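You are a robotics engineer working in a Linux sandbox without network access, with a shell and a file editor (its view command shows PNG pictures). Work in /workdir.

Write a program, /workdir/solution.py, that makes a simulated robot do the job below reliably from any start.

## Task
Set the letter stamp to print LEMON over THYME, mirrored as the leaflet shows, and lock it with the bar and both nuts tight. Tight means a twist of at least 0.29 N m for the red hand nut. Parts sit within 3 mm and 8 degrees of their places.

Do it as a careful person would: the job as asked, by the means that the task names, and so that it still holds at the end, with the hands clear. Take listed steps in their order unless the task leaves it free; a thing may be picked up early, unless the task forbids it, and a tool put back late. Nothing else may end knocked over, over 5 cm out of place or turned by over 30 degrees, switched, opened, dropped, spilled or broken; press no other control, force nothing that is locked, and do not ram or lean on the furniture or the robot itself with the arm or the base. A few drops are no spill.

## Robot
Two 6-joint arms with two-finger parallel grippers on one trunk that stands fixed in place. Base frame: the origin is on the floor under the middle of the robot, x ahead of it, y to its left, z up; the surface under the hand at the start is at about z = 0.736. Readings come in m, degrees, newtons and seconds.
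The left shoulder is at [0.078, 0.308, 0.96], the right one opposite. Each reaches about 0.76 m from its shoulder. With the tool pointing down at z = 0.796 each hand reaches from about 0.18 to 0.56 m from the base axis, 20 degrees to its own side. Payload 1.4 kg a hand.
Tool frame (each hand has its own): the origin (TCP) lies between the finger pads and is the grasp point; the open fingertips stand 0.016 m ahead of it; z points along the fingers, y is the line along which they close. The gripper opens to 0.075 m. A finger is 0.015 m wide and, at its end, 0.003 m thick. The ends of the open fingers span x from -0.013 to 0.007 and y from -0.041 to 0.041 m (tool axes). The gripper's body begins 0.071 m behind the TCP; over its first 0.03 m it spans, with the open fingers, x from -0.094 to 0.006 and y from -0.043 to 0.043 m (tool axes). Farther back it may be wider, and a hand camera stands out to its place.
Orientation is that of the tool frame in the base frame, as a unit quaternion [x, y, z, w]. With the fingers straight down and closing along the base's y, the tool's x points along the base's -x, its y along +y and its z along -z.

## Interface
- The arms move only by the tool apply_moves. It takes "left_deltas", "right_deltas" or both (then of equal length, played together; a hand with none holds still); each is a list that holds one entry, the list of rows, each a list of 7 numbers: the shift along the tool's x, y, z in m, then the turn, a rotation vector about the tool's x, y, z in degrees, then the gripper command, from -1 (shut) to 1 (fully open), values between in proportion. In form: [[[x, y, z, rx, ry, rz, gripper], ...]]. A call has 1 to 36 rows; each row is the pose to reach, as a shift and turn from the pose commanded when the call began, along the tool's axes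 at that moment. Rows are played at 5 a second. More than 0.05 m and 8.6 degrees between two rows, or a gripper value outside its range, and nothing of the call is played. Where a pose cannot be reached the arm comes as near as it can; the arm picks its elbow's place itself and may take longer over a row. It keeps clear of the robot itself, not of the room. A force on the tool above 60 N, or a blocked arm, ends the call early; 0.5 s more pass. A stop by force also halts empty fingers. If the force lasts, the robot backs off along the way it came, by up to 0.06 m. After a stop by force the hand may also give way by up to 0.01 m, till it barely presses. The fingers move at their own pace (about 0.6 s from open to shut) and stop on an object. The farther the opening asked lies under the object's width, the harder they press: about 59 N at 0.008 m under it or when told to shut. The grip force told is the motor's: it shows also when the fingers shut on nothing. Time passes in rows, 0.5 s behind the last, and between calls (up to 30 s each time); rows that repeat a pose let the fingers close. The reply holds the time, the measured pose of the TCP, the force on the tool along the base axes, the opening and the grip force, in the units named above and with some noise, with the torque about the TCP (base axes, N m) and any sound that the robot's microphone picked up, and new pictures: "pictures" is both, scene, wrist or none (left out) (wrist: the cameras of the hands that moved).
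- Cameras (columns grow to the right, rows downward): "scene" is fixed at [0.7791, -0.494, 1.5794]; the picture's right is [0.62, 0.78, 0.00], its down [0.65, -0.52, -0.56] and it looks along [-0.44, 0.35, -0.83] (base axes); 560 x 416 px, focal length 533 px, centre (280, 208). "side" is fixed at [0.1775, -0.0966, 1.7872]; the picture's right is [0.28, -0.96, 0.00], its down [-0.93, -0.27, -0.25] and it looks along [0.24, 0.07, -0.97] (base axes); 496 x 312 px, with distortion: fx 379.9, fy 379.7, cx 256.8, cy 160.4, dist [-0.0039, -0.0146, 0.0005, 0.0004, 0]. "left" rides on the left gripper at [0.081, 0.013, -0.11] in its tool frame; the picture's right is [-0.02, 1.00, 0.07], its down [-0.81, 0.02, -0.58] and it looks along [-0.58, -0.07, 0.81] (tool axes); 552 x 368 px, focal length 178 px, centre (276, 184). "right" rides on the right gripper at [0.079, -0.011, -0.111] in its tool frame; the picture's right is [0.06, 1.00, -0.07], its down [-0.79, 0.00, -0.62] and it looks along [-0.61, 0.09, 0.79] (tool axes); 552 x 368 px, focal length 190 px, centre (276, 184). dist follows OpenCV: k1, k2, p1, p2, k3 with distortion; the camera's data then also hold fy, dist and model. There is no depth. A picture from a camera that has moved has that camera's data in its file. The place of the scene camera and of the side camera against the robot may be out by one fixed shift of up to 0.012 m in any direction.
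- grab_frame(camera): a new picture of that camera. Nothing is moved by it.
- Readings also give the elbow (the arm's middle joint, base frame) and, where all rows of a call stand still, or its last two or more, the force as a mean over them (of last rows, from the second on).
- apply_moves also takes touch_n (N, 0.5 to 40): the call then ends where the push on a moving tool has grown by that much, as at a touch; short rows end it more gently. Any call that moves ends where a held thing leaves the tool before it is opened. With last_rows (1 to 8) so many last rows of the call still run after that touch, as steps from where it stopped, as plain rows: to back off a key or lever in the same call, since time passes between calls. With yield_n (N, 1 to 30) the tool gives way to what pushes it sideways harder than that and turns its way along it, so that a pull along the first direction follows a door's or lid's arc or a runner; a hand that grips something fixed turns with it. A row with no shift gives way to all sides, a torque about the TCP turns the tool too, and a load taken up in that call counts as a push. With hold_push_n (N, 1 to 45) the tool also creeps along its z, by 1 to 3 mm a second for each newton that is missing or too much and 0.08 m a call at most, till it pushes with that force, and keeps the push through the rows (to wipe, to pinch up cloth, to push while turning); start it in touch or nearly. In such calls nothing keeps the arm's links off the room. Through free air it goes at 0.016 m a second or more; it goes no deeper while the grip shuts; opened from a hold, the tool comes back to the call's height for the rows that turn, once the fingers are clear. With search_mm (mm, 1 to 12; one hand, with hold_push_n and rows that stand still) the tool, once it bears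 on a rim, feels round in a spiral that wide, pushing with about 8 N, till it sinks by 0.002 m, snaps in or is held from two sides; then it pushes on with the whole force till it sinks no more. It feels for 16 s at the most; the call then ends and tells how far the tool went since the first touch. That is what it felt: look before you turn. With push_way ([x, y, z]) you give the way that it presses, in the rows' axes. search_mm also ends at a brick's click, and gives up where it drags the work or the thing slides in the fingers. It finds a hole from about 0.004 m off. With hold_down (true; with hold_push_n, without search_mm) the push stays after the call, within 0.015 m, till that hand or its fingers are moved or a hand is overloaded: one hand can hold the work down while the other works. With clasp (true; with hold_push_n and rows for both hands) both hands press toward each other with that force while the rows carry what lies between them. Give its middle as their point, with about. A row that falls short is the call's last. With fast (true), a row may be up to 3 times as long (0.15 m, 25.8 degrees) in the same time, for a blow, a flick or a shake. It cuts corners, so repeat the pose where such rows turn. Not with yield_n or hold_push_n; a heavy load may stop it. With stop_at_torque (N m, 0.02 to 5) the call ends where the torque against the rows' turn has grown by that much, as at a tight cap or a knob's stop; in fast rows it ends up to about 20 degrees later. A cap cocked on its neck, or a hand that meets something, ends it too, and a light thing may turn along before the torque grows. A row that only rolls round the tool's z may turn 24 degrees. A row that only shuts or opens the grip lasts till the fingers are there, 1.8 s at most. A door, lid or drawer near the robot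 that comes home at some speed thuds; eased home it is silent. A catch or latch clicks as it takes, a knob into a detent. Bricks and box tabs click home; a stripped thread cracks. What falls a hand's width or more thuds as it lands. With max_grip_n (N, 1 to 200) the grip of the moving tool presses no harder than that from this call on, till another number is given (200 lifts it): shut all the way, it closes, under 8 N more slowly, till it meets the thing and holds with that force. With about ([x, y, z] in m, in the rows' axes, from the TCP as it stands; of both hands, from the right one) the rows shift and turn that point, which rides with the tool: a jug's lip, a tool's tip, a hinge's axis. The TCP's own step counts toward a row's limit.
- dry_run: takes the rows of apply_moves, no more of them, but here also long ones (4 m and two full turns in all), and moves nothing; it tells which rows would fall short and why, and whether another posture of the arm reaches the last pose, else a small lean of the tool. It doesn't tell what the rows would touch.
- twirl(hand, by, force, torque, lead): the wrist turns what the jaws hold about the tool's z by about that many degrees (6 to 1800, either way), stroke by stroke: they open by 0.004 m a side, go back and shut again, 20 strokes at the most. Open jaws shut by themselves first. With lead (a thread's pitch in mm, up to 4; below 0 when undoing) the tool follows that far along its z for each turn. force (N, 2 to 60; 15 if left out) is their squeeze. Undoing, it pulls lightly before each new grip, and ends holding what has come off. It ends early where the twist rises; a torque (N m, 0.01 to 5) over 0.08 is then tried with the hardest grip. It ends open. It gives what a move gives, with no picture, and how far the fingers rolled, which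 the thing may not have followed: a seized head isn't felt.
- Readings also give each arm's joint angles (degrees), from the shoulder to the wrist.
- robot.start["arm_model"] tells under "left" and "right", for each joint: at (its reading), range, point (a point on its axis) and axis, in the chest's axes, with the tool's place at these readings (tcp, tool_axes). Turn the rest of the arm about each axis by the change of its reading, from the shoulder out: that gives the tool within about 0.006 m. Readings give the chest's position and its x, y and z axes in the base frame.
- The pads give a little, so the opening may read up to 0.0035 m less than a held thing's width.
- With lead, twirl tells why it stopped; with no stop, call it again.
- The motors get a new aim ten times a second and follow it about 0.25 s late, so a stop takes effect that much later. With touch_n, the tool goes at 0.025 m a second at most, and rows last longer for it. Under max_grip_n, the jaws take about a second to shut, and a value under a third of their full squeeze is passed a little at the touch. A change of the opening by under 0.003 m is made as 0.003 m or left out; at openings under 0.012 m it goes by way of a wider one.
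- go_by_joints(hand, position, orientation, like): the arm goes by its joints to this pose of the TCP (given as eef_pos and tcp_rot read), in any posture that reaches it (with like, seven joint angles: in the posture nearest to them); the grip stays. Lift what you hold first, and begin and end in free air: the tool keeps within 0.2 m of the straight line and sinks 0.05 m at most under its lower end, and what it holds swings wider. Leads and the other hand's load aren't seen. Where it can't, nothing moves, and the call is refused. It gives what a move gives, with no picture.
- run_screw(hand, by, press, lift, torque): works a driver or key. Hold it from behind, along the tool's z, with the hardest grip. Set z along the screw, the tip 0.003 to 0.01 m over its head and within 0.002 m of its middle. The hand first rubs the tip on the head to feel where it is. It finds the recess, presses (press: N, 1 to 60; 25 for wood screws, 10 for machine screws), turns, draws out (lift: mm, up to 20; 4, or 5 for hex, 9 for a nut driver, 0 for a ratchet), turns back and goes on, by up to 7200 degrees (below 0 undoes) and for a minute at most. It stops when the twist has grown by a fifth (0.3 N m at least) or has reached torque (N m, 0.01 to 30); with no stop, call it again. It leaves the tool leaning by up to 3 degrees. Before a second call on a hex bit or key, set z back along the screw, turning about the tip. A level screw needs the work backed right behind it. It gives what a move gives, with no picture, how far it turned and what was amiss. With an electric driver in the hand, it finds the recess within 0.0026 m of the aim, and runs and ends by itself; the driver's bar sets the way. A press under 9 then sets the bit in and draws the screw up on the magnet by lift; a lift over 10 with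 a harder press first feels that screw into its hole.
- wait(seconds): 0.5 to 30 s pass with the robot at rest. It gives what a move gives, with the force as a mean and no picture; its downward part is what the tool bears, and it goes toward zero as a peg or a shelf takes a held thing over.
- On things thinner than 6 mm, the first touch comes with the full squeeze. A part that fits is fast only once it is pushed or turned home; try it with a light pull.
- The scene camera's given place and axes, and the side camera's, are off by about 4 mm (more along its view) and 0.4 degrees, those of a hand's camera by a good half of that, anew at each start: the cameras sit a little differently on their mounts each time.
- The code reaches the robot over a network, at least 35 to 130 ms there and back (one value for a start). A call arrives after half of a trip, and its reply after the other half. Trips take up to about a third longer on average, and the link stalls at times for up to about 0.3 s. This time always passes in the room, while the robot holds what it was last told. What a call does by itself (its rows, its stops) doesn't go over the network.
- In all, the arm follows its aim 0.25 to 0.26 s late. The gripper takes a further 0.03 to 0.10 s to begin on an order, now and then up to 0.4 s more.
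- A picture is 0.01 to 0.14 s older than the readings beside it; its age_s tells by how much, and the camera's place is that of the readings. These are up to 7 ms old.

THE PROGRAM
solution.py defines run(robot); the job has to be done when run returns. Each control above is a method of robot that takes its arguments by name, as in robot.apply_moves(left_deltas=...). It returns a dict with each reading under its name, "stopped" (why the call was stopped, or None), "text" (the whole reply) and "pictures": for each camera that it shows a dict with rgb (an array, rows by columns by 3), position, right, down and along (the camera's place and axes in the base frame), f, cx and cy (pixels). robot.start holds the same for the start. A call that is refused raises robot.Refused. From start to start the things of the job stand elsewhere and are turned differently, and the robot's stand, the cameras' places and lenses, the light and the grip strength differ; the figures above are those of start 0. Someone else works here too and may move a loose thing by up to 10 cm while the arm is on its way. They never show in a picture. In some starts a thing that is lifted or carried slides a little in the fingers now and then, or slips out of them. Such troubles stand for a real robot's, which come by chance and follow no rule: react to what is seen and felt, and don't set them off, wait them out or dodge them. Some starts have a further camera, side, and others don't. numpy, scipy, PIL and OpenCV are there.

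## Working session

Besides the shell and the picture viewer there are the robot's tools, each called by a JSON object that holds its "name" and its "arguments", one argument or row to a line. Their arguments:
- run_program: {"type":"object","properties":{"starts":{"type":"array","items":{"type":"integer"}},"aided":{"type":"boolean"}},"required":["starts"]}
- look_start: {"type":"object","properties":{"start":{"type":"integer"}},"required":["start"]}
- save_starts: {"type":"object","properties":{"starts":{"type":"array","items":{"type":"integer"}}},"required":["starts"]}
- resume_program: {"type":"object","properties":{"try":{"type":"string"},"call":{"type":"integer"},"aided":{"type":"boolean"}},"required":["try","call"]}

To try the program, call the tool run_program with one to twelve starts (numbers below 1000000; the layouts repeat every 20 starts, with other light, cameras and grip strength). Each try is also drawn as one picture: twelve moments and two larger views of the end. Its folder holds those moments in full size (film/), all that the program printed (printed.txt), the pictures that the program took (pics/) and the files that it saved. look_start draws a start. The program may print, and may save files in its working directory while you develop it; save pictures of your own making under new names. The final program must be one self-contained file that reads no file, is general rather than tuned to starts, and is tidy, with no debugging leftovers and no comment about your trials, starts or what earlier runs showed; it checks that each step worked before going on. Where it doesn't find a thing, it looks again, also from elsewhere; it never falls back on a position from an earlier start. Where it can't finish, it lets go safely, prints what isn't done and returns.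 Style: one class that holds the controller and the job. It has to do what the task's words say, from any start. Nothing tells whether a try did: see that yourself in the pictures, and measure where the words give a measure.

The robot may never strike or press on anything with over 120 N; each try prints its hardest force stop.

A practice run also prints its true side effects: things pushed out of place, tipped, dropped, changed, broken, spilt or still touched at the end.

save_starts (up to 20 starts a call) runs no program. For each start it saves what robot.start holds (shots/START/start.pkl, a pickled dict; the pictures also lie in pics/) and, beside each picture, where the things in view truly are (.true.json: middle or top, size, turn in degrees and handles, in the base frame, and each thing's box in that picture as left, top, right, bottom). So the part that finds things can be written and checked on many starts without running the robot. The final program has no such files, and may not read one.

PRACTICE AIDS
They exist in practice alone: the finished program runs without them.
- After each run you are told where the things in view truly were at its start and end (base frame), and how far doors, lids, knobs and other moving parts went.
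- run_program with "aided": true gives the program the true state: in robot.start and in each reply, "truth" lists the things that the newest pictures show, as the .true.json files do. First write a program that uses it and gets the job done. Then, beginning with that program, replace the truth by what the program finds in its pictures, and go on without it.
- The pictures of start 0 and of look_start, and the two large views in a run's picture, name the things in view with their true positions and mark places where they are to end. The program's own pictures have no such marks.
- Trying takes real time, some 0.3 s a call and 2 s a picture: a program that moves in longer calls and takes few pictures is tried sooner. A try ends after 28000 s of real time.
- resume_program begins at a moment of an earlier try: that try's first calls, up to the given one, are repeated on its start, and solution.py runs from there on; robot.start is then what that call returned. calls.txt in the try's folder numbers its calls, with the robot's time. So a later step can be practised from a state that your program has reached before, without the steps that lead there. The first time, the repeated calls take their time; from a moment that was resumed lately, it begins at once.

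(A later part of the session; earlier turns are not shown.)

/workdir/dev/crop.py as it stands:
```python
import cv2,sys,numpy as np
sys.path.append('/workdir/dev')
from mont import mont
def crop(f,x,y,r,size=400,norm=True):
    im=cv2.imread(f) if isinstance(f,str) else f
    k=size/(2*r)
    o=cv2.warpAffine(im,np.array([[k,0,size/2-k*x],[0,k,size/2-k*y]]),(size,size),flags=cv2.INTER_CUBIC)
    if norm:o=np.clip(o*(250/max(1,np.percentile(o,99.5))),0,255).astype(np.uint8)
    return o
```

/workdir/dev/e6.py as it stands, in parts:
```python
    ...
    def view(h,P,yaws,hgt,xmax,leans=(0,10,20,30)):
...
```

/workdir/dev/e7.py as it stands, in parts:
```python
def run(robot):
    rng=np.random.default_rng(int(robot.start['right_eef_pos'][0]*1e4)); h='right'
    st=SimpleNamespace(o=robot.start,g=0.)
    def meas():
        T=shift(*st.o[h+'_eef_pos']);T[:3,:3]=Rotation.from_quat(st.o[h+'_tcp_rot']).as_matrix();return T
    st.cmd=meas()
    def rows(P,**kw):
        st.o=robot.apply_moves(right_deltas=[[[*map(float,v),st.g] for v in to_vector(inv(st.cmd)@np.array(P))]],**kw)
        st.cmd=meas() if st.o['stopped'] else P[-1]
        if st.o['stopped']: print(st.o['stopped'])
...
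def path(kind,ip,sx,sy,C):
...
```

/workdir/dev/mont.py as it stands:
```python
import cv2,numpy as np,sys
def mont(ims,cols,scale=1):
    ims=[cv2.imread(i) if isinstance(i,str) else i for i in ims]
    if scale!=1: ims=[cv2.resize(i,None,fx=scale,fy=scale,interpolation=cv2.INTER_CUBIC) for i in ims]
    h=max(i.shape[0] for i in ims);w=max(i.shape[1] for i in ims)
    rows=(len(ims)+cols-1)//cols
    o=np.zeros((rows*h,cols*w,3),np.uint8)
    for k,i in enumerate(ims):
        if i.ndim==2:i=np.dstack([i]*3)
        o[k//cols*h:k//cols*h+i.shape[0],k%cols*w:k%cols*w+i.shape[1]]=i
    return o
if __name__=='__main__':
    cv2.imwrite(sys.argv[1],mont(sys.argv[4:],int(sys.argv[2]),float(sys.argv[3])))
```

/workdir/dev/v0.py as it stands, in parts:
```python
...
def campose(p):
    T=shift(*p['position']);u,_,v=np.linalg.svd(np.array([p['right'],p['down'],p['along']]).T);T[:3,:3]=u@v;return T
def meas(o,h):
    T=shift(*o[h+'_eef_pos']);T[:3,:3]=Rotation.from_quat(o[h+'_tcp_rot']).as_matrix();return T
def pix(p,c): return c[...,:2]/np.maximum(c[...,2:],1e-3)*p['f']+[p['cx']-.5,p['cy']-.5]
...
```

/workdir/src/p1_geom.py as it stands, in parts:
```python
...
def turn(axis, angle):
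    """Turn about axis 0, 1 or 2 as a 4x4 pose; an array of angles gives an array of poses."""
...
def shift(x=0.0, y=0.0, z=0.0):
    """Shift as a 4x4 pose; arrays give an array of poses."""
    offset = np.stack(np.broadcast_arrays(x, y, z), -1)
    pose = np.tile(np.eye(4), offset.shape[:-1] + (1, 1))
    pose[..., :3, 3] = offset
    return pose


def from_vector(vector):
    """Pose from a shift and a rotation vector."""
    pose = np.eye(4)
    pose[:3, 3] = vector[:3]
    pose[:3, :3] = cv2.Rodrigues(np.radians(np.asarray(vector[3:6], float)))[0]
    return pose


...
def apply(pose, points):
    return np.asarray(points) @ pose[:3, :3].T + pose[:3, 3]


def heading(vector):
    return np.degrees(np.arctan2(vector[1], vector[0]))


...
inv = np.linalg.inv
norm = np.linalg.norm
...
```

View /workdir/dev/a.png

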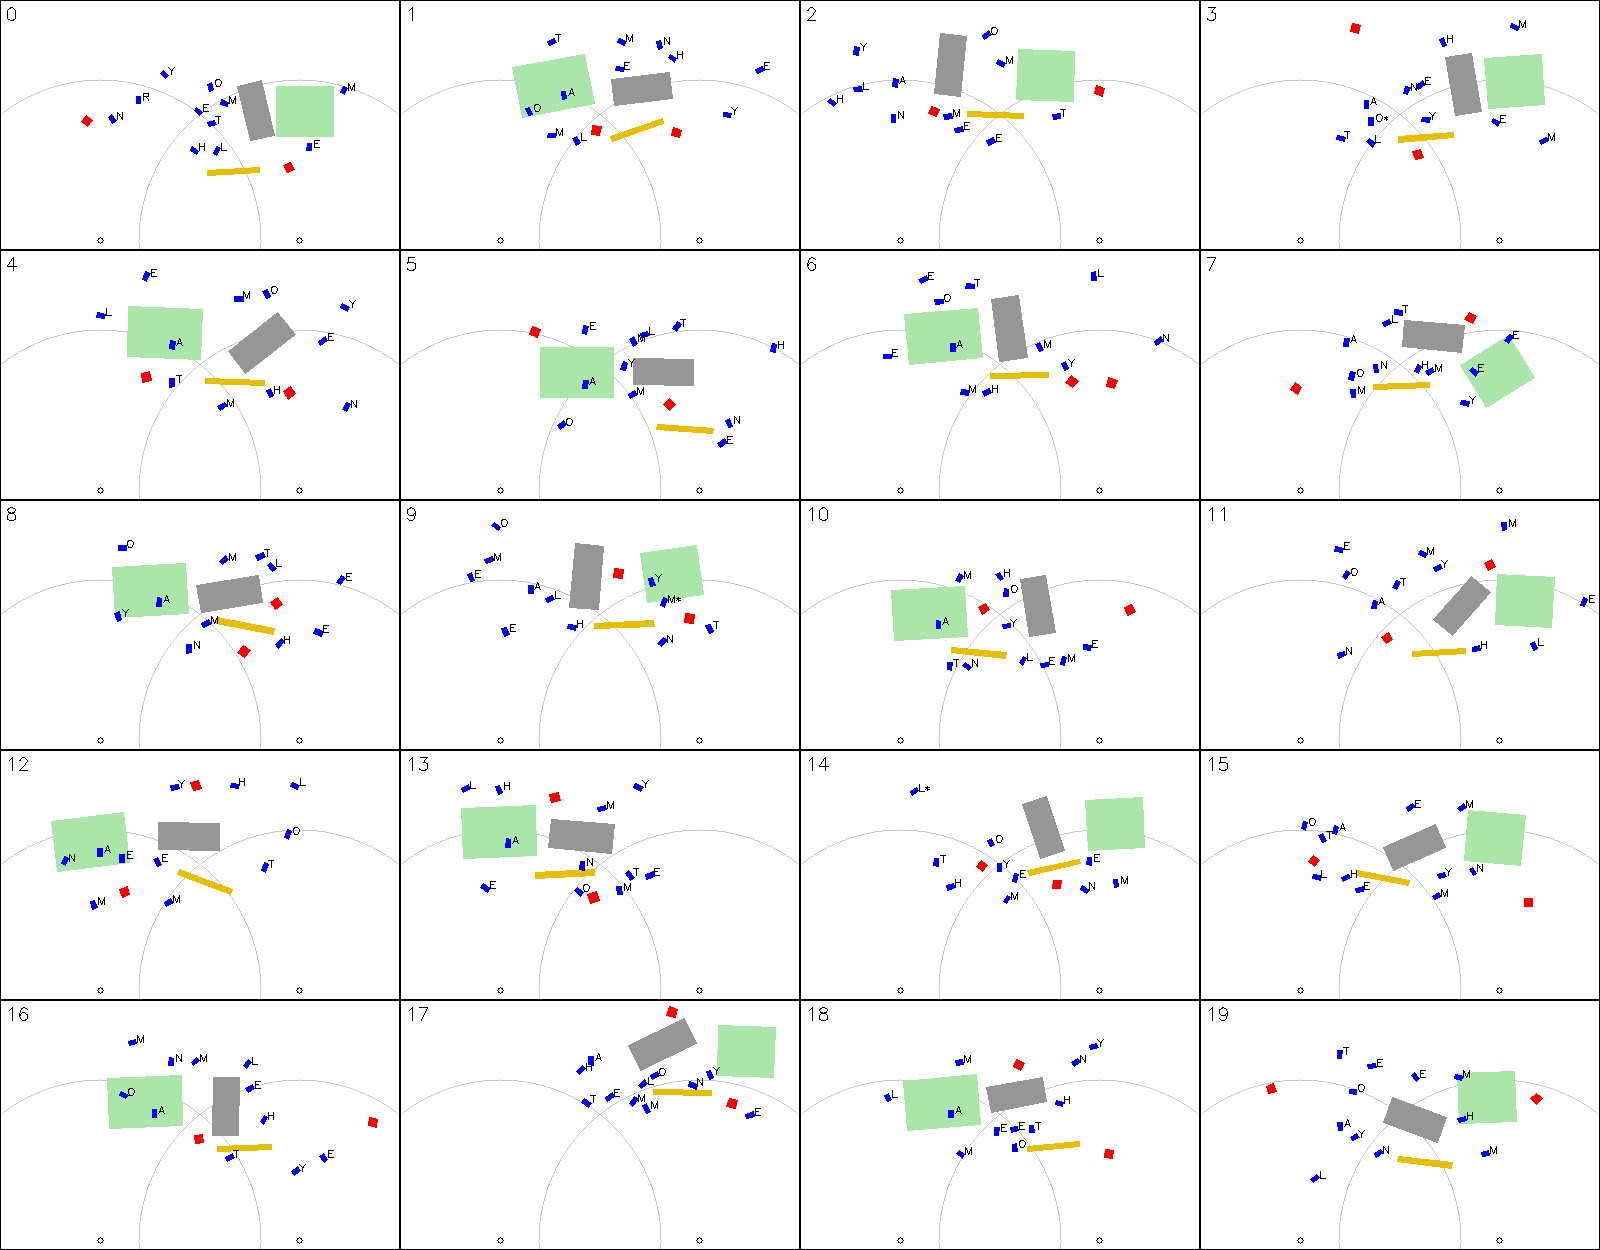

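```bash
cd /workdir && cat > dev/t1.py <<'EOF'
exec(open('/workdir/dev/v0.py').read())
from crop import crop
ims=[]
for s in (0,1,3,4,6,9):
    L=pickle.load(open(f'runs/010_start{s}/log.pkl','rb'))
    o=[o for o in L if o['tag']=='survey'][[1,2,5][s%3]]
    ims.append(o['pictures'][o['hand']]['rgb'][...,::-1])
cv2.imwrite('dev/a.png',mont(ims,3))
ims=[]
for s in range(10):
    L=pickle.load(open(f'runs/010_start{s}/log.pkl','rb'))
    for o in [o for o in L if len(o['tag'])==14 and 'letter' in o['tag']][:5]:
        p=o['pictures'][o['hand']];C=inv(campose(p))
        c=[t for t in o['truth'] if t['name']==o['tag']]
        if not c: continue
        t=min(c,key=lambda t:norm(apply(C,t['centre'])))
        u=pix(p,apply(C,t['centre']));ims.append(crop(p['rgb'][...,::-1],*u,36,160,norm=False))
cv2.imwrite('dev/b.png',mont(ims,10))
EOF
python dev/t1.py
```

```text
(no output)
```

View /workdir/dev/a.png

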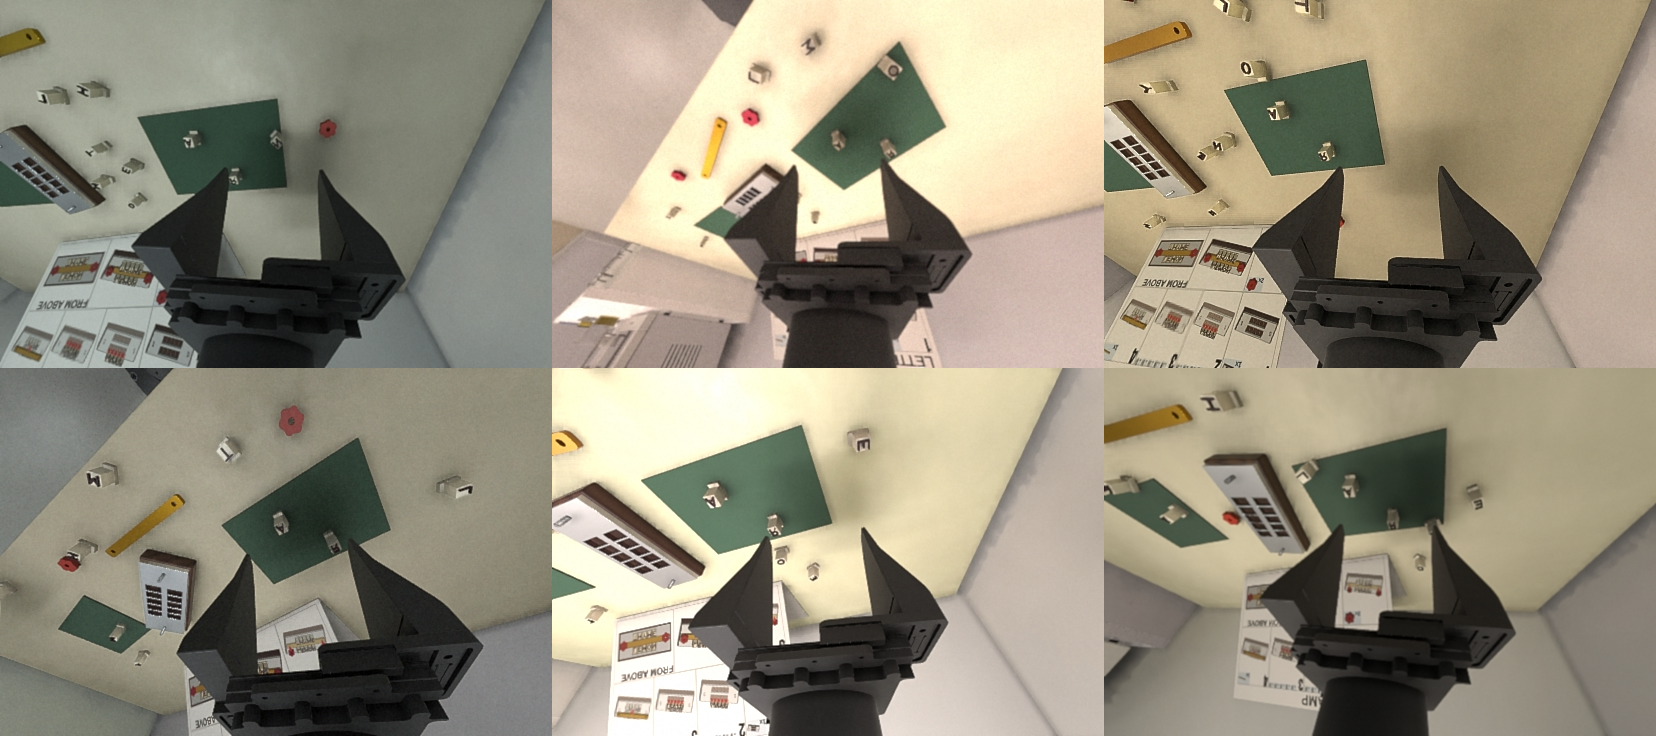

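View /workdir/dev/b.png

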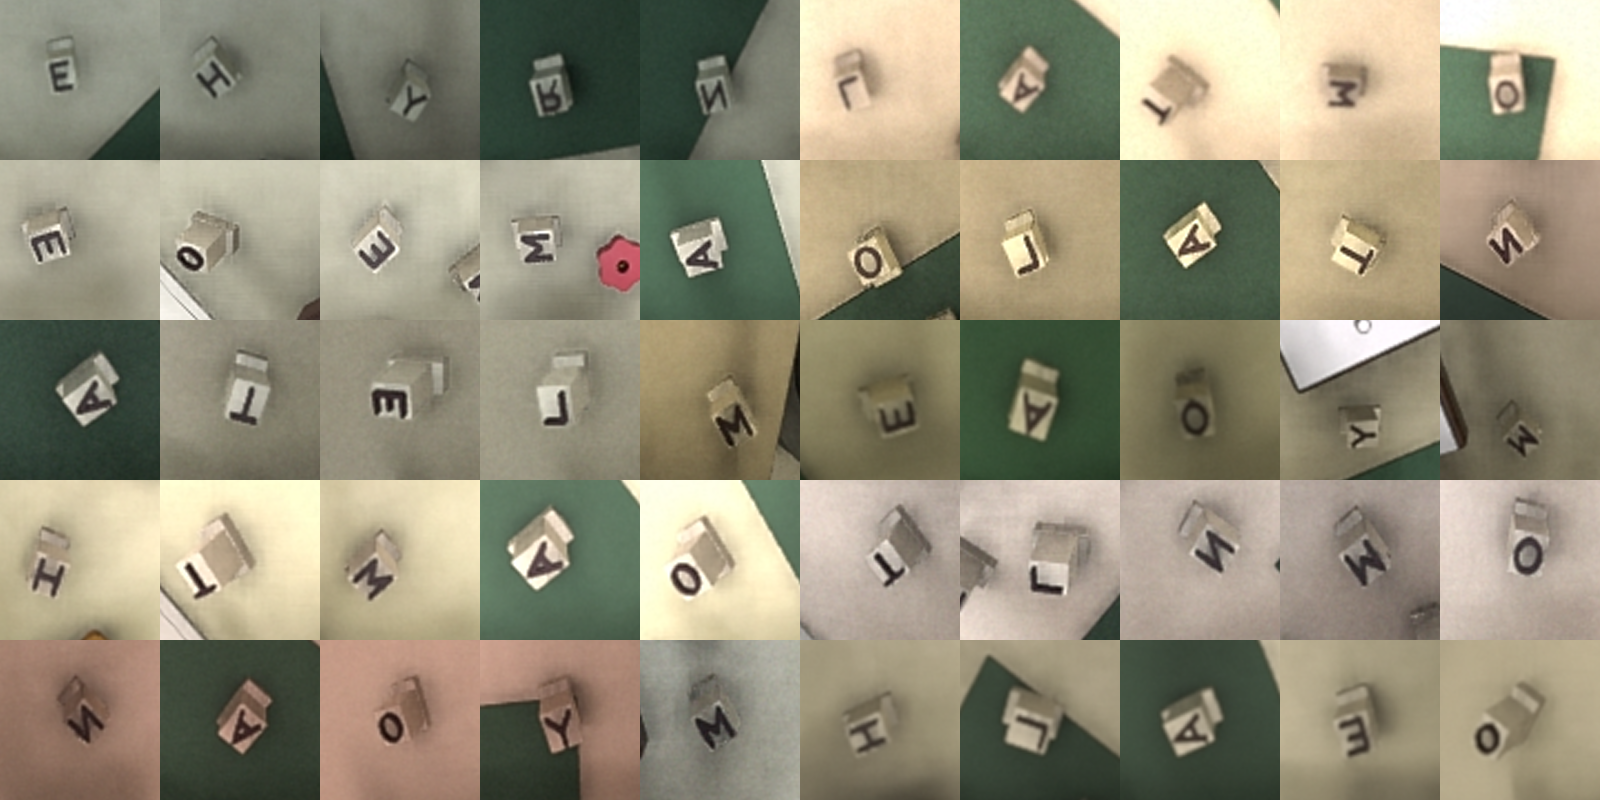

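```bash
cd /workdir && cat > dev/t2.py <<'EOF'
exec(open('/workdir/dev/v0.py').read())
L=pickle.load(open(f'runs/010_start6/log.pkl','rb'))
h='left'
ims=[]
for lo,hi in((.07,.08),(.03,.06)):
    O=[o for o in L if o.get('hand')==h and h in o.get('pictures',{}) and lo<o[h+'_opening']<hi]
    p=O[0]['pictures'][h];print(len(O),np.mean([o[h+'_opening'] for o in O]),p['f']);print((inv(meas(O[0],h))@campose(p)).round(4).tolist())
    im=np.median([o['pictures'][h]['rgb'] for o in O],0)
    im=(255*(im/140).clip(0,1)**.7).astype(np.uint8)[140:368,110:430]
    im=cv2.resize(im,None,fx=2.5,fy=2.5,interpolation=cv2.INTER_CUBIC)
    C=inv(inv(meas(O[0],h))@campose(p));w=O[0][h+'_opening']/2
    for sg in(-1,1):
        for P in([.006,w,.016],[-.006,w,.016],[.006,w,0],[.006,w,-.03],[.006,w,-.06],[.006,.043,-.071],[-.094,.043,-.071]):
            u=(pix(p,apply(C,np.multiply(P,[1,sg,1])))-[110,140]+.5)*2.5
            cv2.circle(im,tuple(u.astype(int).tolist()),2,(0,0,255),-1)
    ims.append(im)
cv2.imwrite('dev/a.png',mont(ims,2))
EOF
python dev/t2.py; ls runs/003_start0/pics | wc -l; ls runs/006_start0/film
```

```text
16 0.075 189.1
[[-0.0786, -0.7758, -0.6261, 0.0879], [0.996, -0.0874, -0.0167, 0.0093], [-0.0418, -0.6249, 0.7796, -0.1102], [0.0, 0.0, 0.0, 1.0]]
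1 0.045 189.1
[[-0.0765, -0.7755, -0.6267, 0.0883], [0.9961, -0.0868, -0.0141, 0.0088], [-0.0435, -0.6254, 0.7791, -0.1099], [0.0, 0.0, 0.0, 1.0]]
44
00_0s.png
01_12s.png
02_20s.png
03_35s.png
04_47s.png
05_55s.png
06_63s.png
07_68s.png
08_80s.png
09_157s.png
10_206s.png
11_232s.png
```

View /workdir/dev/a.png

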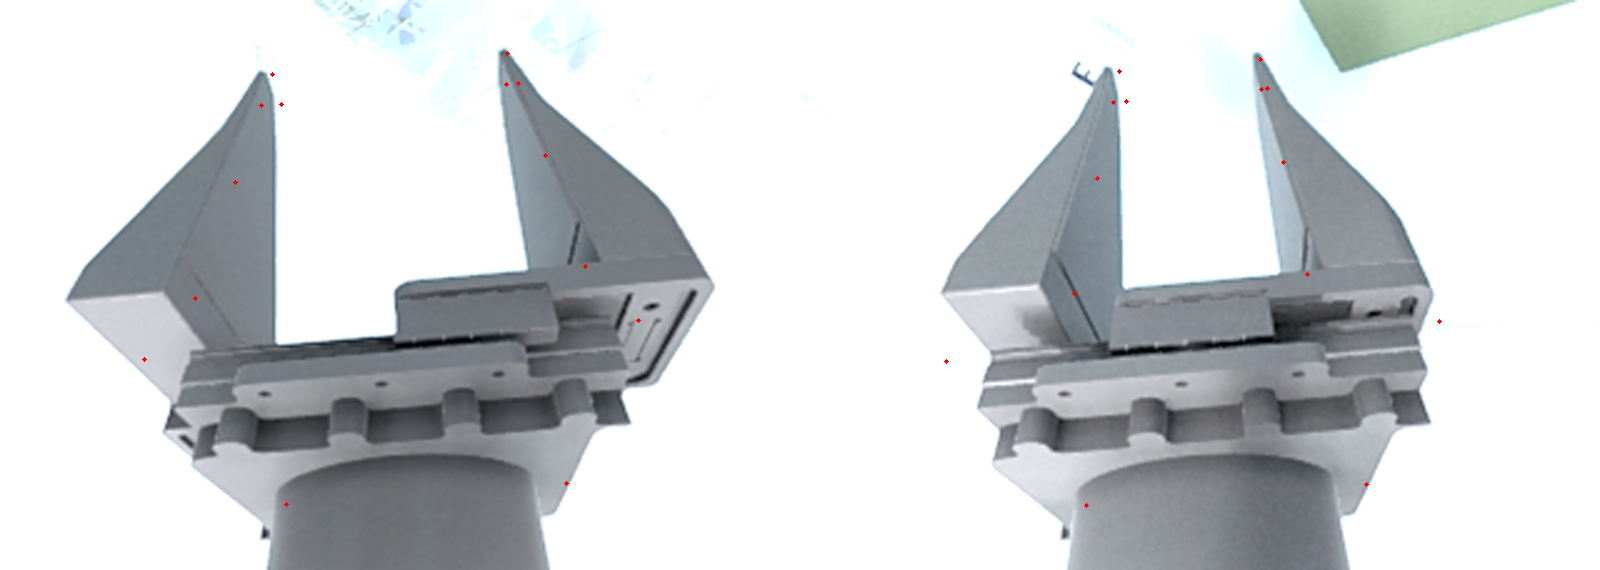

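```bash
cd /workdir && cat > dev/t3.py <<'EOF'
exec(open('/workdir/dev/v0.py').read())
M=np.array([[-0.0786, -0.7758, -0.6261, 0.0879], [0.996, -0.0874, -0.0167, 0.0093], [-0.0418, -0.6249, 0.7796, -0.1102], [0.0, 0.0, 0.0, 1.0]])
def ray(u,v): return M[:3,:3]@[(u/2.5+110-276)/189.1,(v/2.5+140-184)/189.1,1]
def tri(a,b,base):
    a,b=ray(*a),ray(*b);t=np.linalg.lstsq(np.c_[-a,b],[0,base,0],rcond=None)[0];return (M[:3,3]+a*t[0])*1000
def ony(a,y): a=ray(*a);return (M[:3,3]+a*(y-M[1,3])/a[1])*1000
print('tip',tri((265,72),(501,50),.075),tri((1110-800,68),(1255-800,54),.045))
print('inner base',tri((163,289),(1037-800,283),.015),ony((163,289),-.040))
print('outer base',tri((67,298),(942-800,292),.015))
print('mid inner',ony((182,250),-.040),ony((580,222),.035),ony((225,160),-.040))
print('far edge',ony((272,100),-.04),ony((274,200),-.04),ony((274,345),-.04),ony((501,80),.035),ony((512,170),.035),ony((526,268),.035))
print('outer',tri((234,120),(1081-800,116),.015),tri((1285-800,112),(538,107),.015),tri((1390-800,203),(668,203),.015),tri((1433-800,293),(714,285),.015))
print('rail',tri((190,350),(625,315),.09),tri((165,430),(630,420),.11))
# letters: best-resolution ortho patches
from collections import defaultdict
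A=defaultdict(list)
x,y=np.meshgrid(np.arange(-10,10.01,.125),np.arange(10,-10.01,-.125))
for s in range(10):
    L=pickle.load(open(f'runs/010_start{s}/log.pkl','rb'))
    print(s,[t['yaw'] for t in L[0]['truth'] if 'stamp block' in t['name']],[t for t in L[0]['truth'] if 'letter a' in t['name']])
EOF
python dev/t3.py; python dev/mont.py dev/a.png 4 0.7 $(ls runs/003_start0/pics/*right.png runs/003_start0/pics/*left.png | tail -16)
```

```text
tip [  7.05 -39.58  16.32] [  8.96 -24.36  13.3 ]
inner base [  4.63 -45.78 -56.59] [ 13.37 -40.   -62.21]
outer base [  6.15 -63.86 -57.81]
mid inner [ 12.39 -40.   -53.35] [ 18.53  35.   -59.09] [  9.65 -40.   -25.73]
far edge [ -3.47 -40.    15.41] [-24.06 -40.    -9.76] [-48.5  -40.   -43.75] [-1.45 35.   12.48] [-19.91  35.    -9.52] [-35.69  35.   -33.5 ]
outer [ -3.72 -50.53   6.85] [ 2.16 26.74 -7.1 ] [ 13.47  40.15 -51.12] [  3.54  45.12 -64.77]
rail [ -8.52 -43.21 -62.87] [-38.18 -59.16 -67.17]
0 [13.0] []
1 [-83.0] [{'name': 'letter a block', 'centre': [0.495, 0.108, 0.752], 'size': [0.013, 0.023, 0.032], 'yaw': -85.0, 'tilt': 0, 'foot_top_z': [0.736, 0.769]}]
2 [-6.0] [{'name': 'letter a block', 'centre': [0.531, 0.314, 0.76], 'size': [0.014, 0.024, 0.033], 'yaw': -97.0, 'tilt': 0, 'foot_top_z': [0.744, 0.777]}]
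3 [-171.0] [{'name': 'letter a block', 'centre': [0.468, 0.101, 0.752], 'size': [0.013, 0.024, 0.033], 'yaw': -91.0, 'tilt': 0, 'foot_top_z': [0.736, 0.768]}]
4 [-52.0] [{'name': 'letter a block', 'centre': [0.495, 0.082, 0.753], 'size': [0.014, 0.025, 0.035], 'yaw': -98.0, 'tilt': 0, 'foot_top_z': [0.736, 0.771]}]
5 [89.0] [{'name': 'letter a block', 'centre': [0.377, 0.044, 0.76], 'size': [0.014, 0.024, 0.033], 'yaw': -95.0, 'tilt': 0, 'foot_top_z': [0.744, 0.777]}]
6 [-172.0] [{'name': 'letter a block', 'centre': [0.489, 0.142, 0.76], 'size': [0.014, 0.025, 0.034], 'yaw': -90.0, 'tilt': 0, 'foot_top_z': [0.743, 0.777]}]
7 [-95.0] [{'name': 'letter a block', 'centre': [0.503, 0.161, 0.751], 'size': [0.014, 0.024, 0.033], 'yaw': -98.0, 'tilt': 0, 'foot_top_z': [0.734, 0.767]}]
8 [-81.0] [{'name': 'letter a block', 'centre': [0.474, 0.122, 0.759], 'size': [0.014, 0.025, 0.034], 'yaw': -92.0, 'tilt': 0, 'foot_top_z': [0.742, 0.776]}]
9 [175.0] [{'name': 'letter a block', 'centre': [0.512, 0.208, 0.757], 'size': [0.014, 0.025, 0.035], 'yaw': -90.0, 'tilt': 0, 'foot_top_z': [0.739, 0.774]}]
```

View /workdir/dev/a.png

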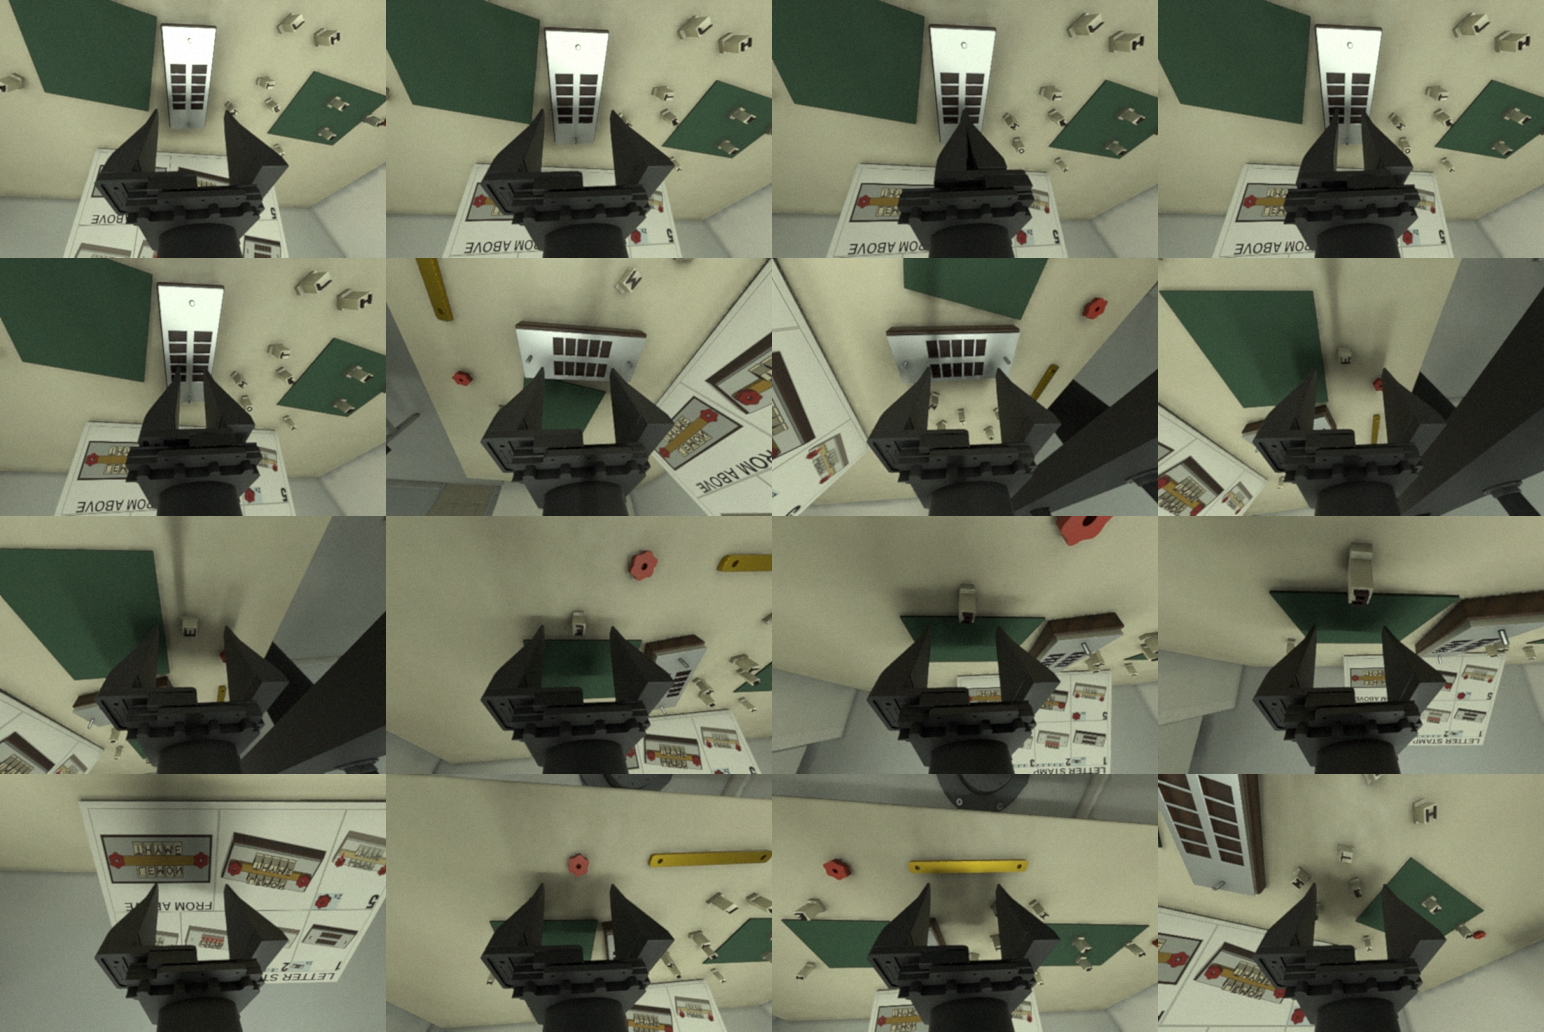

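```bash
cd /workdir && cat > src/p2_shapes.py <<'EOF'

# ---------------------------------------------------------------- the parts' shapes

MM = 0.001
PLATE, STUD, POCKET_DEPTH, PITCH, ROW, STUD_X = 32.0, 17.0, 8.0, 16.5, 17.0, 72.0
FOOT, STEM = 8.0, 31.0
SIZE = {"block": (13.6, 24.0, 33.0), "nut": (25.2, 25.2, 13.0), "bar": (168.0, 16.4, 8.0),
        "stamp": (180.0, 80.0, PLATE)}
ROWS = {"LEMON": ROW, "THYME": -ROW}


def rectangle(length, width, x=0.0, y=0.0):
    return np.array([(1, 1), (-1, 1), (-1, -1), (1, -1)]) * [length / 2, width / 2] + [x, y]


def circle(radius, x=0.0, count=12):
    angle = np.linspace(0, 2 * np.pi, count, endpoint=False)
    return np.stack([x + radius * np.cos(angle), radius * np.sin(angle)], 1)


# The strokes of each letter as it prints; the type carries their mirror image.
STROKES = {
    "L": [[(-1, 1), (-1, -1), (1, -1)]],
    "E": [[(1, 1), (-1, 1), (-1, -1), (1, -1)], [(-1, 0), (0.6, 0)]],
    "M": [[(-1, -1), (-1, 1), (0, -0.2), (1, 1), (1, -1)]],
    "O": [circle(1.0)[np.arange(13) % 12]],
    "N": [[(-1, -1), (-1, 1), (1, -1), (1, 1)]],
    "T": [[(-1, 1), (1, 1)], [(0, 1), (0, -1)]],
    "H": [[(-1, 1), (-1, -1)], [(1, 1), (1, -1)], [(-1, 0), (1, 0)]],
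    "Y": [[(-1, 1), (0, 0), (1, 1)], [(0, 0), (0, -1)]],
    "A": [[(-1, -1), (0, 1), (1, -1)], [(-0.6, -0.3), (0.6, -0.3)]],
    "R": [[(-1, -1), (-1, 1), (0.6, 1), (1, 0.5), (0.6, 0), (-1, 0)], [(0, 0), (1, -1)]],
}
LETTER_SPAN, STROKE_WIDTH, STROKE_END = (4.2, 5.2), 2.0, 0.6


def letter_outlines(letter):
    outlines = []
    for line in STROKES.get(letter, STROKES["O"]):
        points = np.array(line) * LETTER_SPAN * [-1, 1]
        for a, b in zip(points, points[1:]):
            stroke = rectangle(norm(b - a) + 2 * STROKE_END, STROKE_WIDTH)
            outlines.append(stroke @ turn(2, heading(b - a))[:2, :2].T + (a + b) / 2)
    return outlines


# Colours against the table's, in linear light.
COLOUR = {"cream": (1.0, 1.0, 1.0), "ink": (0.08, 0.06, 0.07), "wood": (0.12, 0.06, 0.05), "steel": (1.0, 1.1, 1.7),
          "brass": (0.9, 0.5, 0.06), "red": (0.8, 0.08, 0.1), "hole": (0.06, 0.04, 0.04), "black": (0.04, 0.04, 0.05)}


def layers_of(name):
    """A part as layers from the bottom up: outlines, lower and upper height, material."""
    length, width, height = SIZE[kind_of(name)]
    if name == "stamp":
        pockets = [rectangle(14.6, 25.0, k * PITCH, y) for k in range(-2, 3) for y in ROWS.values()]
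        return [([rectangle(length, width)], 0, PLATE - 2, "wood"),
                ([rectangle(172.0, 72.0)], PLATE - 2, PLATE, "steel"), (pockets, PLATE, PLATE, "hole")]
    if name == "bar":
        return [([rectangle(length, width)], 0, height, "brass"),
                ([circle(3.5, x) for x in (-STUD_X, STUD_X)], height, height, "hole")]
    if name == "nut":
        lobes = length / 2 - np.tile([2.8, 0.9, 0.2, 0, 0.2, 0.9], 6)
        return [([circle(lobes, count=36)], 0, height, "red"), ([circle(3.0)], height, height, "hole")]
    return [([rectangle(length, width)], 0, FOOT, "cream"), ([rectangle(length, 15.5)], FOOT, STEM, "cream"),
            (letter_outlines(name), STEM, height, "ink")]


def kind_of(name):
    """Blocks are named by their letter, or "?" while it is unread; other parts by their kind."""
    return name if name in SIZE else "block"


def build_shape(layers, scale):
    """Flat faces of a stack of layers; faces of one material that look the same way share a shade."""
    faces, shades = [], {}
    for outlines, low, high, material in layers:
        for outline in outlines if high > low else ():
            for a, b in zip(outline, np.roll(outline, -1, 0)):
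                normal = np.array([b[1] - a[1], a[0] - b[0], 0]) / norm(b - a)
                way = "top" if material == "ink" else round(heading(normal) / 90) % 4
                faces.append(([(*a, low), (*b, low), (*b, high), (*a, high)], normal, (material, way), (low + high) / 2))
        for outline in outlines:
            faces.append(([(*p, high) for p in outline], (0, 0, 1), (material, "top"), (low + high) / 2))
            if low == 0:
                faces.append(([(*p, low) for p in outline], (0, 0, -1), (material, "bottom"), high / 2))
    corners, normals, keys, levels = zip(*faces)
    shade = np.array([shades.setdefault(key, len(shades)) for key in keys])
    points, first = np.concatenate(corners) * scale * MM, np.cumsum([0] + [len(c) for c in corners])
    colours = np.array([np.multiply(COLOUR[material], 1.0 if way == "top" else 0.55) for material, way in shades])
    return SimpleNamespace(points=points, first=first, normals=np.array(normals, float), shade=shade, colours=colours,
                           offsets=(points[first[:-1]] * normals).sum(1), levels=np.array(levels) * scale * MM)


@lru_cache(maxsize=None)
def shape_of(name, scale, fitted=()):
    """Shape of a part, with the parts (name, x, y, z) that have been fitted to it."""
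    stack = {}
    for part, x, y, z in ((name, 0, 0, 0),) + fitted:
        for outlines, low, high, material in layers_of(part):
            low, high = (max(h + z, PLATE) if z else h for h in (low, high))
            stack.setdefault((low, high, material), []).extend(outline + [x, y] for outline in outlines)
    return build_shape([(outlines, *key) for key, outlines in stack.items()], scale)


def finger_corners(side, opening):
    """Corners of one wedge-shaped finger in the tool frame."""
    sections = [(16, -3, 6, 3), (0, -13, 7, 6), (-58, -58, 13, 22)]
    return np.array([(x * MM, side * (opening / 2 + y * MM), z * MM)
                     for z, back, front, thick in sections for x in (back, front) for y in (0, thick)])

EOF
cat > src/p3_vision.py <<'EOF'

# ---------------------------------------------------------------- pictures

LINEAR_LIGHT = ((np.arange(256) / 255) ** 2.2).astype(np.float32)


def blur(image, sigma):
    return cv2.GaussianBlur(image, (0, 0), sigma).reshape(image.shape)


def disc(radius):
    return cv2.getStructuringElement(cv2.MORPH_ELLIPSE, (2 * radius + 1,) * 2)


def masked_blur(image, mask, sigma):
    """Local mean of a colour image over the pixels of the mask alone."""
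    weight = mask.astype(np.float32)[..., None] + np.float32(1e-5)
    return blur(image * weight, sigma) / blur(weight, sigma)


def camera_pose(picture):
    u, _, v = np.linalg.svd(np.array([picture["right"], picture["down"], picture["along"]]).T)
    pose = shift(*picture["position"])
    pose[:3, :3] = u @ v
    return pose


def make_view(picture, pose):
    """A picture in linear light, with its lens, its pose and the mask of what is not hidden."""
    lens = np.array([[picture["f"], 0, picture["cx"] - 0.5], [0, picture["f"], picture["cy"] - 0.5], [0, 0, 1]])
    light = blur(LINEAR_LIGHT[np.asarray(picture["rgb"])], 0.6)
    return SimpleNamespace(light=light, lens=lens, pose=pose, clear=np.ones(light.shape[:2], np.uint8))


def project(lens, points):
    """Pixels of points that are given in the camera's frame."""
    return (points / np.maximum(points[..., 2:], 0.005))[..., :2] * lens[0, 0] + lens[:2, 2]


def hide_gripper(view, mount, opening):
    """Takes the fingers and the gripper's body out of a hand camera's mask."""
    body = np.array(list(product((-0.09, 0.014), (-0.048, 0.048), (-0.062, -0.16))))
    for corners in (finger_corners(-1, opening), finger_corners(1, opening), body):
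        hull = cv2.convexHull(np.round(project(view.lens, apply(inv(mount), corners))).astype(np.int32))
        cv2.fillConvexPoly(view.clear, hull, 0)
    view.clear = cv2.erode(view.clear, disc(1))


def render(shape, pose, lens, size, fine):
    """Number of the face (from 1) at each pixel, on a grid `fine` times finer; pose is in the camera's frame."""
    eye = inv(pose)[:3, 3]
    corners = np.round(((project(lens, apply(pose, shape.points)) + 0.5) * fine - 0.5) * 16).astype(np.int32)
    image = np.zeros((size[1] * fine, size[0] * fine), np.uint16)
    order = np.argsort(-abs(shape.levels - eye[2]), kind="stable")
    for k in order[(shape.normals @ eye > shape.offsets)[order]]:
        cv2.fillPoly(image, [corners[shape.first[k]:shape.first[k + 1]]], int(k) + 1, shift=4)
    return image


def fit(view, shape, guess, spread, steps=7):
    """Moves a shape until its rendering matches the picture.

    `spread` is how far the guess may be off, in mm and degrees along the axes of the view's frame. The result
    holds the pose, the share of the local contrast that it explains, and how firmly the picture fixes the pose.
    """
    result = SimpleNamespace(pose=guess, score=0.0, firmness=np.zeros((6, 6)), seen=0.0)
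    to_camera, unit = inv(view.pose), np.array([MM, MM, MM, 1, 1, 1])
    prior, moved = np.diag(1 / np.square(spread, dtype=float)), np.zeros(6)
    for _ in range(steps):
        pose = to_camera @ result.pose
        corners = project(view.lens, apply(pose, shape.points))
        low = np.maximum(corners.min(0).astype(int) - 8, 0)
        high = np.minimum(corners.max(0).astype(int) + 9, view.clear.shape[::-1])
        if (high - low).min() < 14 or apply(pose, shape.points)[:, 2].min() < 0.02:
            return SimpleNamespace(pose=guess, score=0.0, firmness=np.zeros((6, 6)), seen=0.0)
        size, window = tuple((high - low).tolist()), np.s_[low[1]:high[1], low[0]:high[0]]
        light, clear, lens = view.light[window], view.clear[window] > 0, view.lens.copy()
        lens[:2, 2] -= low
        fine = 7 if size[0] * size[1] < 6000 else 3
        faces = render(shape, pose, lens, size, fine)
        shades = np.append(0, shape.shade + 1).astype(np.uint8).take(faces)
        cover = np.dstack([cv2.resize(cv2.inRange(shades, k, k), size, interpolation=cv2.INTER_AREA)
                           for k in range(len(shape.colours) + 1)])
        near = cv2.dilate((cover[..., 0] < 200).astype(np.uint8), disc(2)) > 0
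        used = near & clear
        if used.sum() < 40:
            return SimpleNamespace(pose=guess, score=0.0, firmness=np.zeros((6, 6)), seen=0.0)

        # The background is carried in from around the shape; each shade gets the colour that suits best.
        cover = blur(cover.astype(np.float32) / 255, 0.85)
        behind = masked_blur(light, clear & ~near, 1.5)
        share = cover[used][:, 1:]
        colours = np.linalg.solve(share.T @ share + 0.01 * np.eye(share.shape[1]),
                                  share.T @ (light - cover[..., :1] * behind)[used] + 0.01 * light[used].mean(0))
        model = cover[..., :1] * behind + cover[..., 1:] @ np.maximum(colours, 0).astype(np.float32)
        gain = 1 / (masked_blur(light, clear, 3.0).mean(2, keepdims=True) + 0.003)
        error, contrast = (((image - masked_blur(image, used, 2.0)) * gain)[used] for image in (light - model, light))

        # How the rendering changes as the shape moves, and as edges soften or bright areas bleed.
        faces = faces[fine // 2::fine, fine // 2::fine].astype(int) - 1
        rows, columns = np.nonzero(faces >= 0)
        rays = np.c_[columns, rows, np.ones(len(rows))] @ inv(lens).T @ pose[:3, :3]
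        face = faces[rows, columns]
        depth = np.full(faces.shape, apply(pose, shape.points)[:, 2].max(), np.float32)
        depth[rows, columns] = (shape.offsets - shape.normals @ inv(pose)[:3, 3])[face] / np.minimum(
            (rays * shape.normals[face]).sum(1), -1e-6)
        depth = cv2.erode(depth, disc(1)).clip(apply(pose, shape.points)[:, 2].min(), apply(pose, shape.points)[:, 2].max())
        rows, columns = np.nonzero(used)
        rays = (np.c_[columns, rows, np.ones(len(rows))] @ inv(lens).T)[:, None]
        across, down = ((cv2.Scharr(model, -1, *way, scale=1 / 32) * gain)[used] for way in ((1, 0), (0, 1)))
        push = np.stack([-across, -down, across * rays[..., 0] + down * rays[..., 1]], -1)
        push = push @ view.pose[:3, :3].T * (lens[0, 0] / depth[used])[:, None, None]
        arm = (rays * depth[used][:, None, None] - pose[:3, 3]) @ view.pose[:3, :3].T
        slopes = np.dstack([push * MM, np.radians(np.cross(arm, push)), np.hypot(across, down),
                            (cv2.Laplacian(model, -1) * gain)[used]]).reshape(-1, 8)

        misfit = (error**2).mean(1)
        weight = np.repeat(1 / (1 + misfit / (4 * misfit.mean() + 1e-9)), 3) / (30 * misfit.mean() + 1e-4)
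        normal = slopes.T @ (slopes * weight[:, None]) + np.diag([0] * 6 + [10, 10])
        pull = slopes.T @ (error.ravel() * weight) - np.append(prior @ moved, [0, 0])
        step = np.linalg.solve(normal + np.pad(prior, (0, 2)), pull)
        moved += 1.3 * step[:6]
        result.pose = shift(*guess[:3, 3]) @ from_vector(moved * unit) @ shift(*-guess[:3, 3]) @ guess
        result.score = 1 - ((error.ravel() - slopes[:, 6:] @ step[6:])**2).sum() / ((contrast**2).sum() + 1e-9)
        result.firmness = normal[:6, :6] - normal[:6, 6:] @ inv(normal[6:, 6:]) @ normal[6:, :6]
        result.seen = used.sum() / near.sum()
        result.debug = (light, model, used, step)
        if step[:6] @ result.firmness @ step[:6] < 0.3:
            break
    return result

EOF
cat > dev/base.py <<'EOF'
import os;os.environ['OMP_NUM_THREADS']='1';os.environ['OPENBLAS_NUM_THREADS']='1'
import glob,pickle,sys,time
for _f in sorted(glob.glob('/workdir/src/p*.py')): exec(compile(open(_f).read(),_f,'exec'))
sys.path.append('/workdir/dev')
from mont import mont
from crop import crop
cv2.setNumThreads(1)
np.set_printoptions(precision=2,suppress=True,linewidth=200)
def meas(o,h):
    T=shift(*o[h+'_eef_pos']);T[:3,:3]=Rotation.from_quat(o[h+'_tcp_rot']).as_matrix();return T
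def show(l,size=None,m=None):
    im=(255*(l/(m or np.percentile(l,99.5))).clip(0,1)**(1/2.2)).astype(np.uint8)[...,::-1]
    if size: k=size/max(im.shape);im=cv2.resize(im,None,fx=k,fy=k,interpolation=cv2.INTER_CUBIC)
    return np.ascontiguousarray(im)
def tname(t):
    n=t['name'];return 'stamp' if 'stamp' in n else 'nut' if 'nut' in n else 'bar' if 'bar' in n else n[7].upper() if 'block' in n else 'mat'
def label(im,s): cv2.putText(im,s,(2,12),0,.42,(255,0,0),1);return im
EOF
cat > dev/t4.py <<'EOF'
exec(open('/workdir/dev/base.py').read())
F=sorted(glob.glob('runs/003_start0/pics/*right.png')+glob.glob('runs/003_start0/pics/*left.png'))[-16:]
c=lambda k,x,y,r:crop(F[k],(x-386*(k%4))/.7,(y-257.6*(k//4))/.7,r,390)
ims=[c(11,1360,575,50),c(11,1490,635,60),c(9,643,565,28),c(10,1085,535,45),c(13,675,860,45),c(13,745,857,40),c(15,1230,860,70),c(14,810,908,25),c(3,1515,45,28),c(15,1425,812,25),c(5,540,345,50),c(14,838,868,24)]
cv2.imwrite('dev/a.png',mont(ims,4))
EOF
python dev/t4.py
```

```text
(no output)
```

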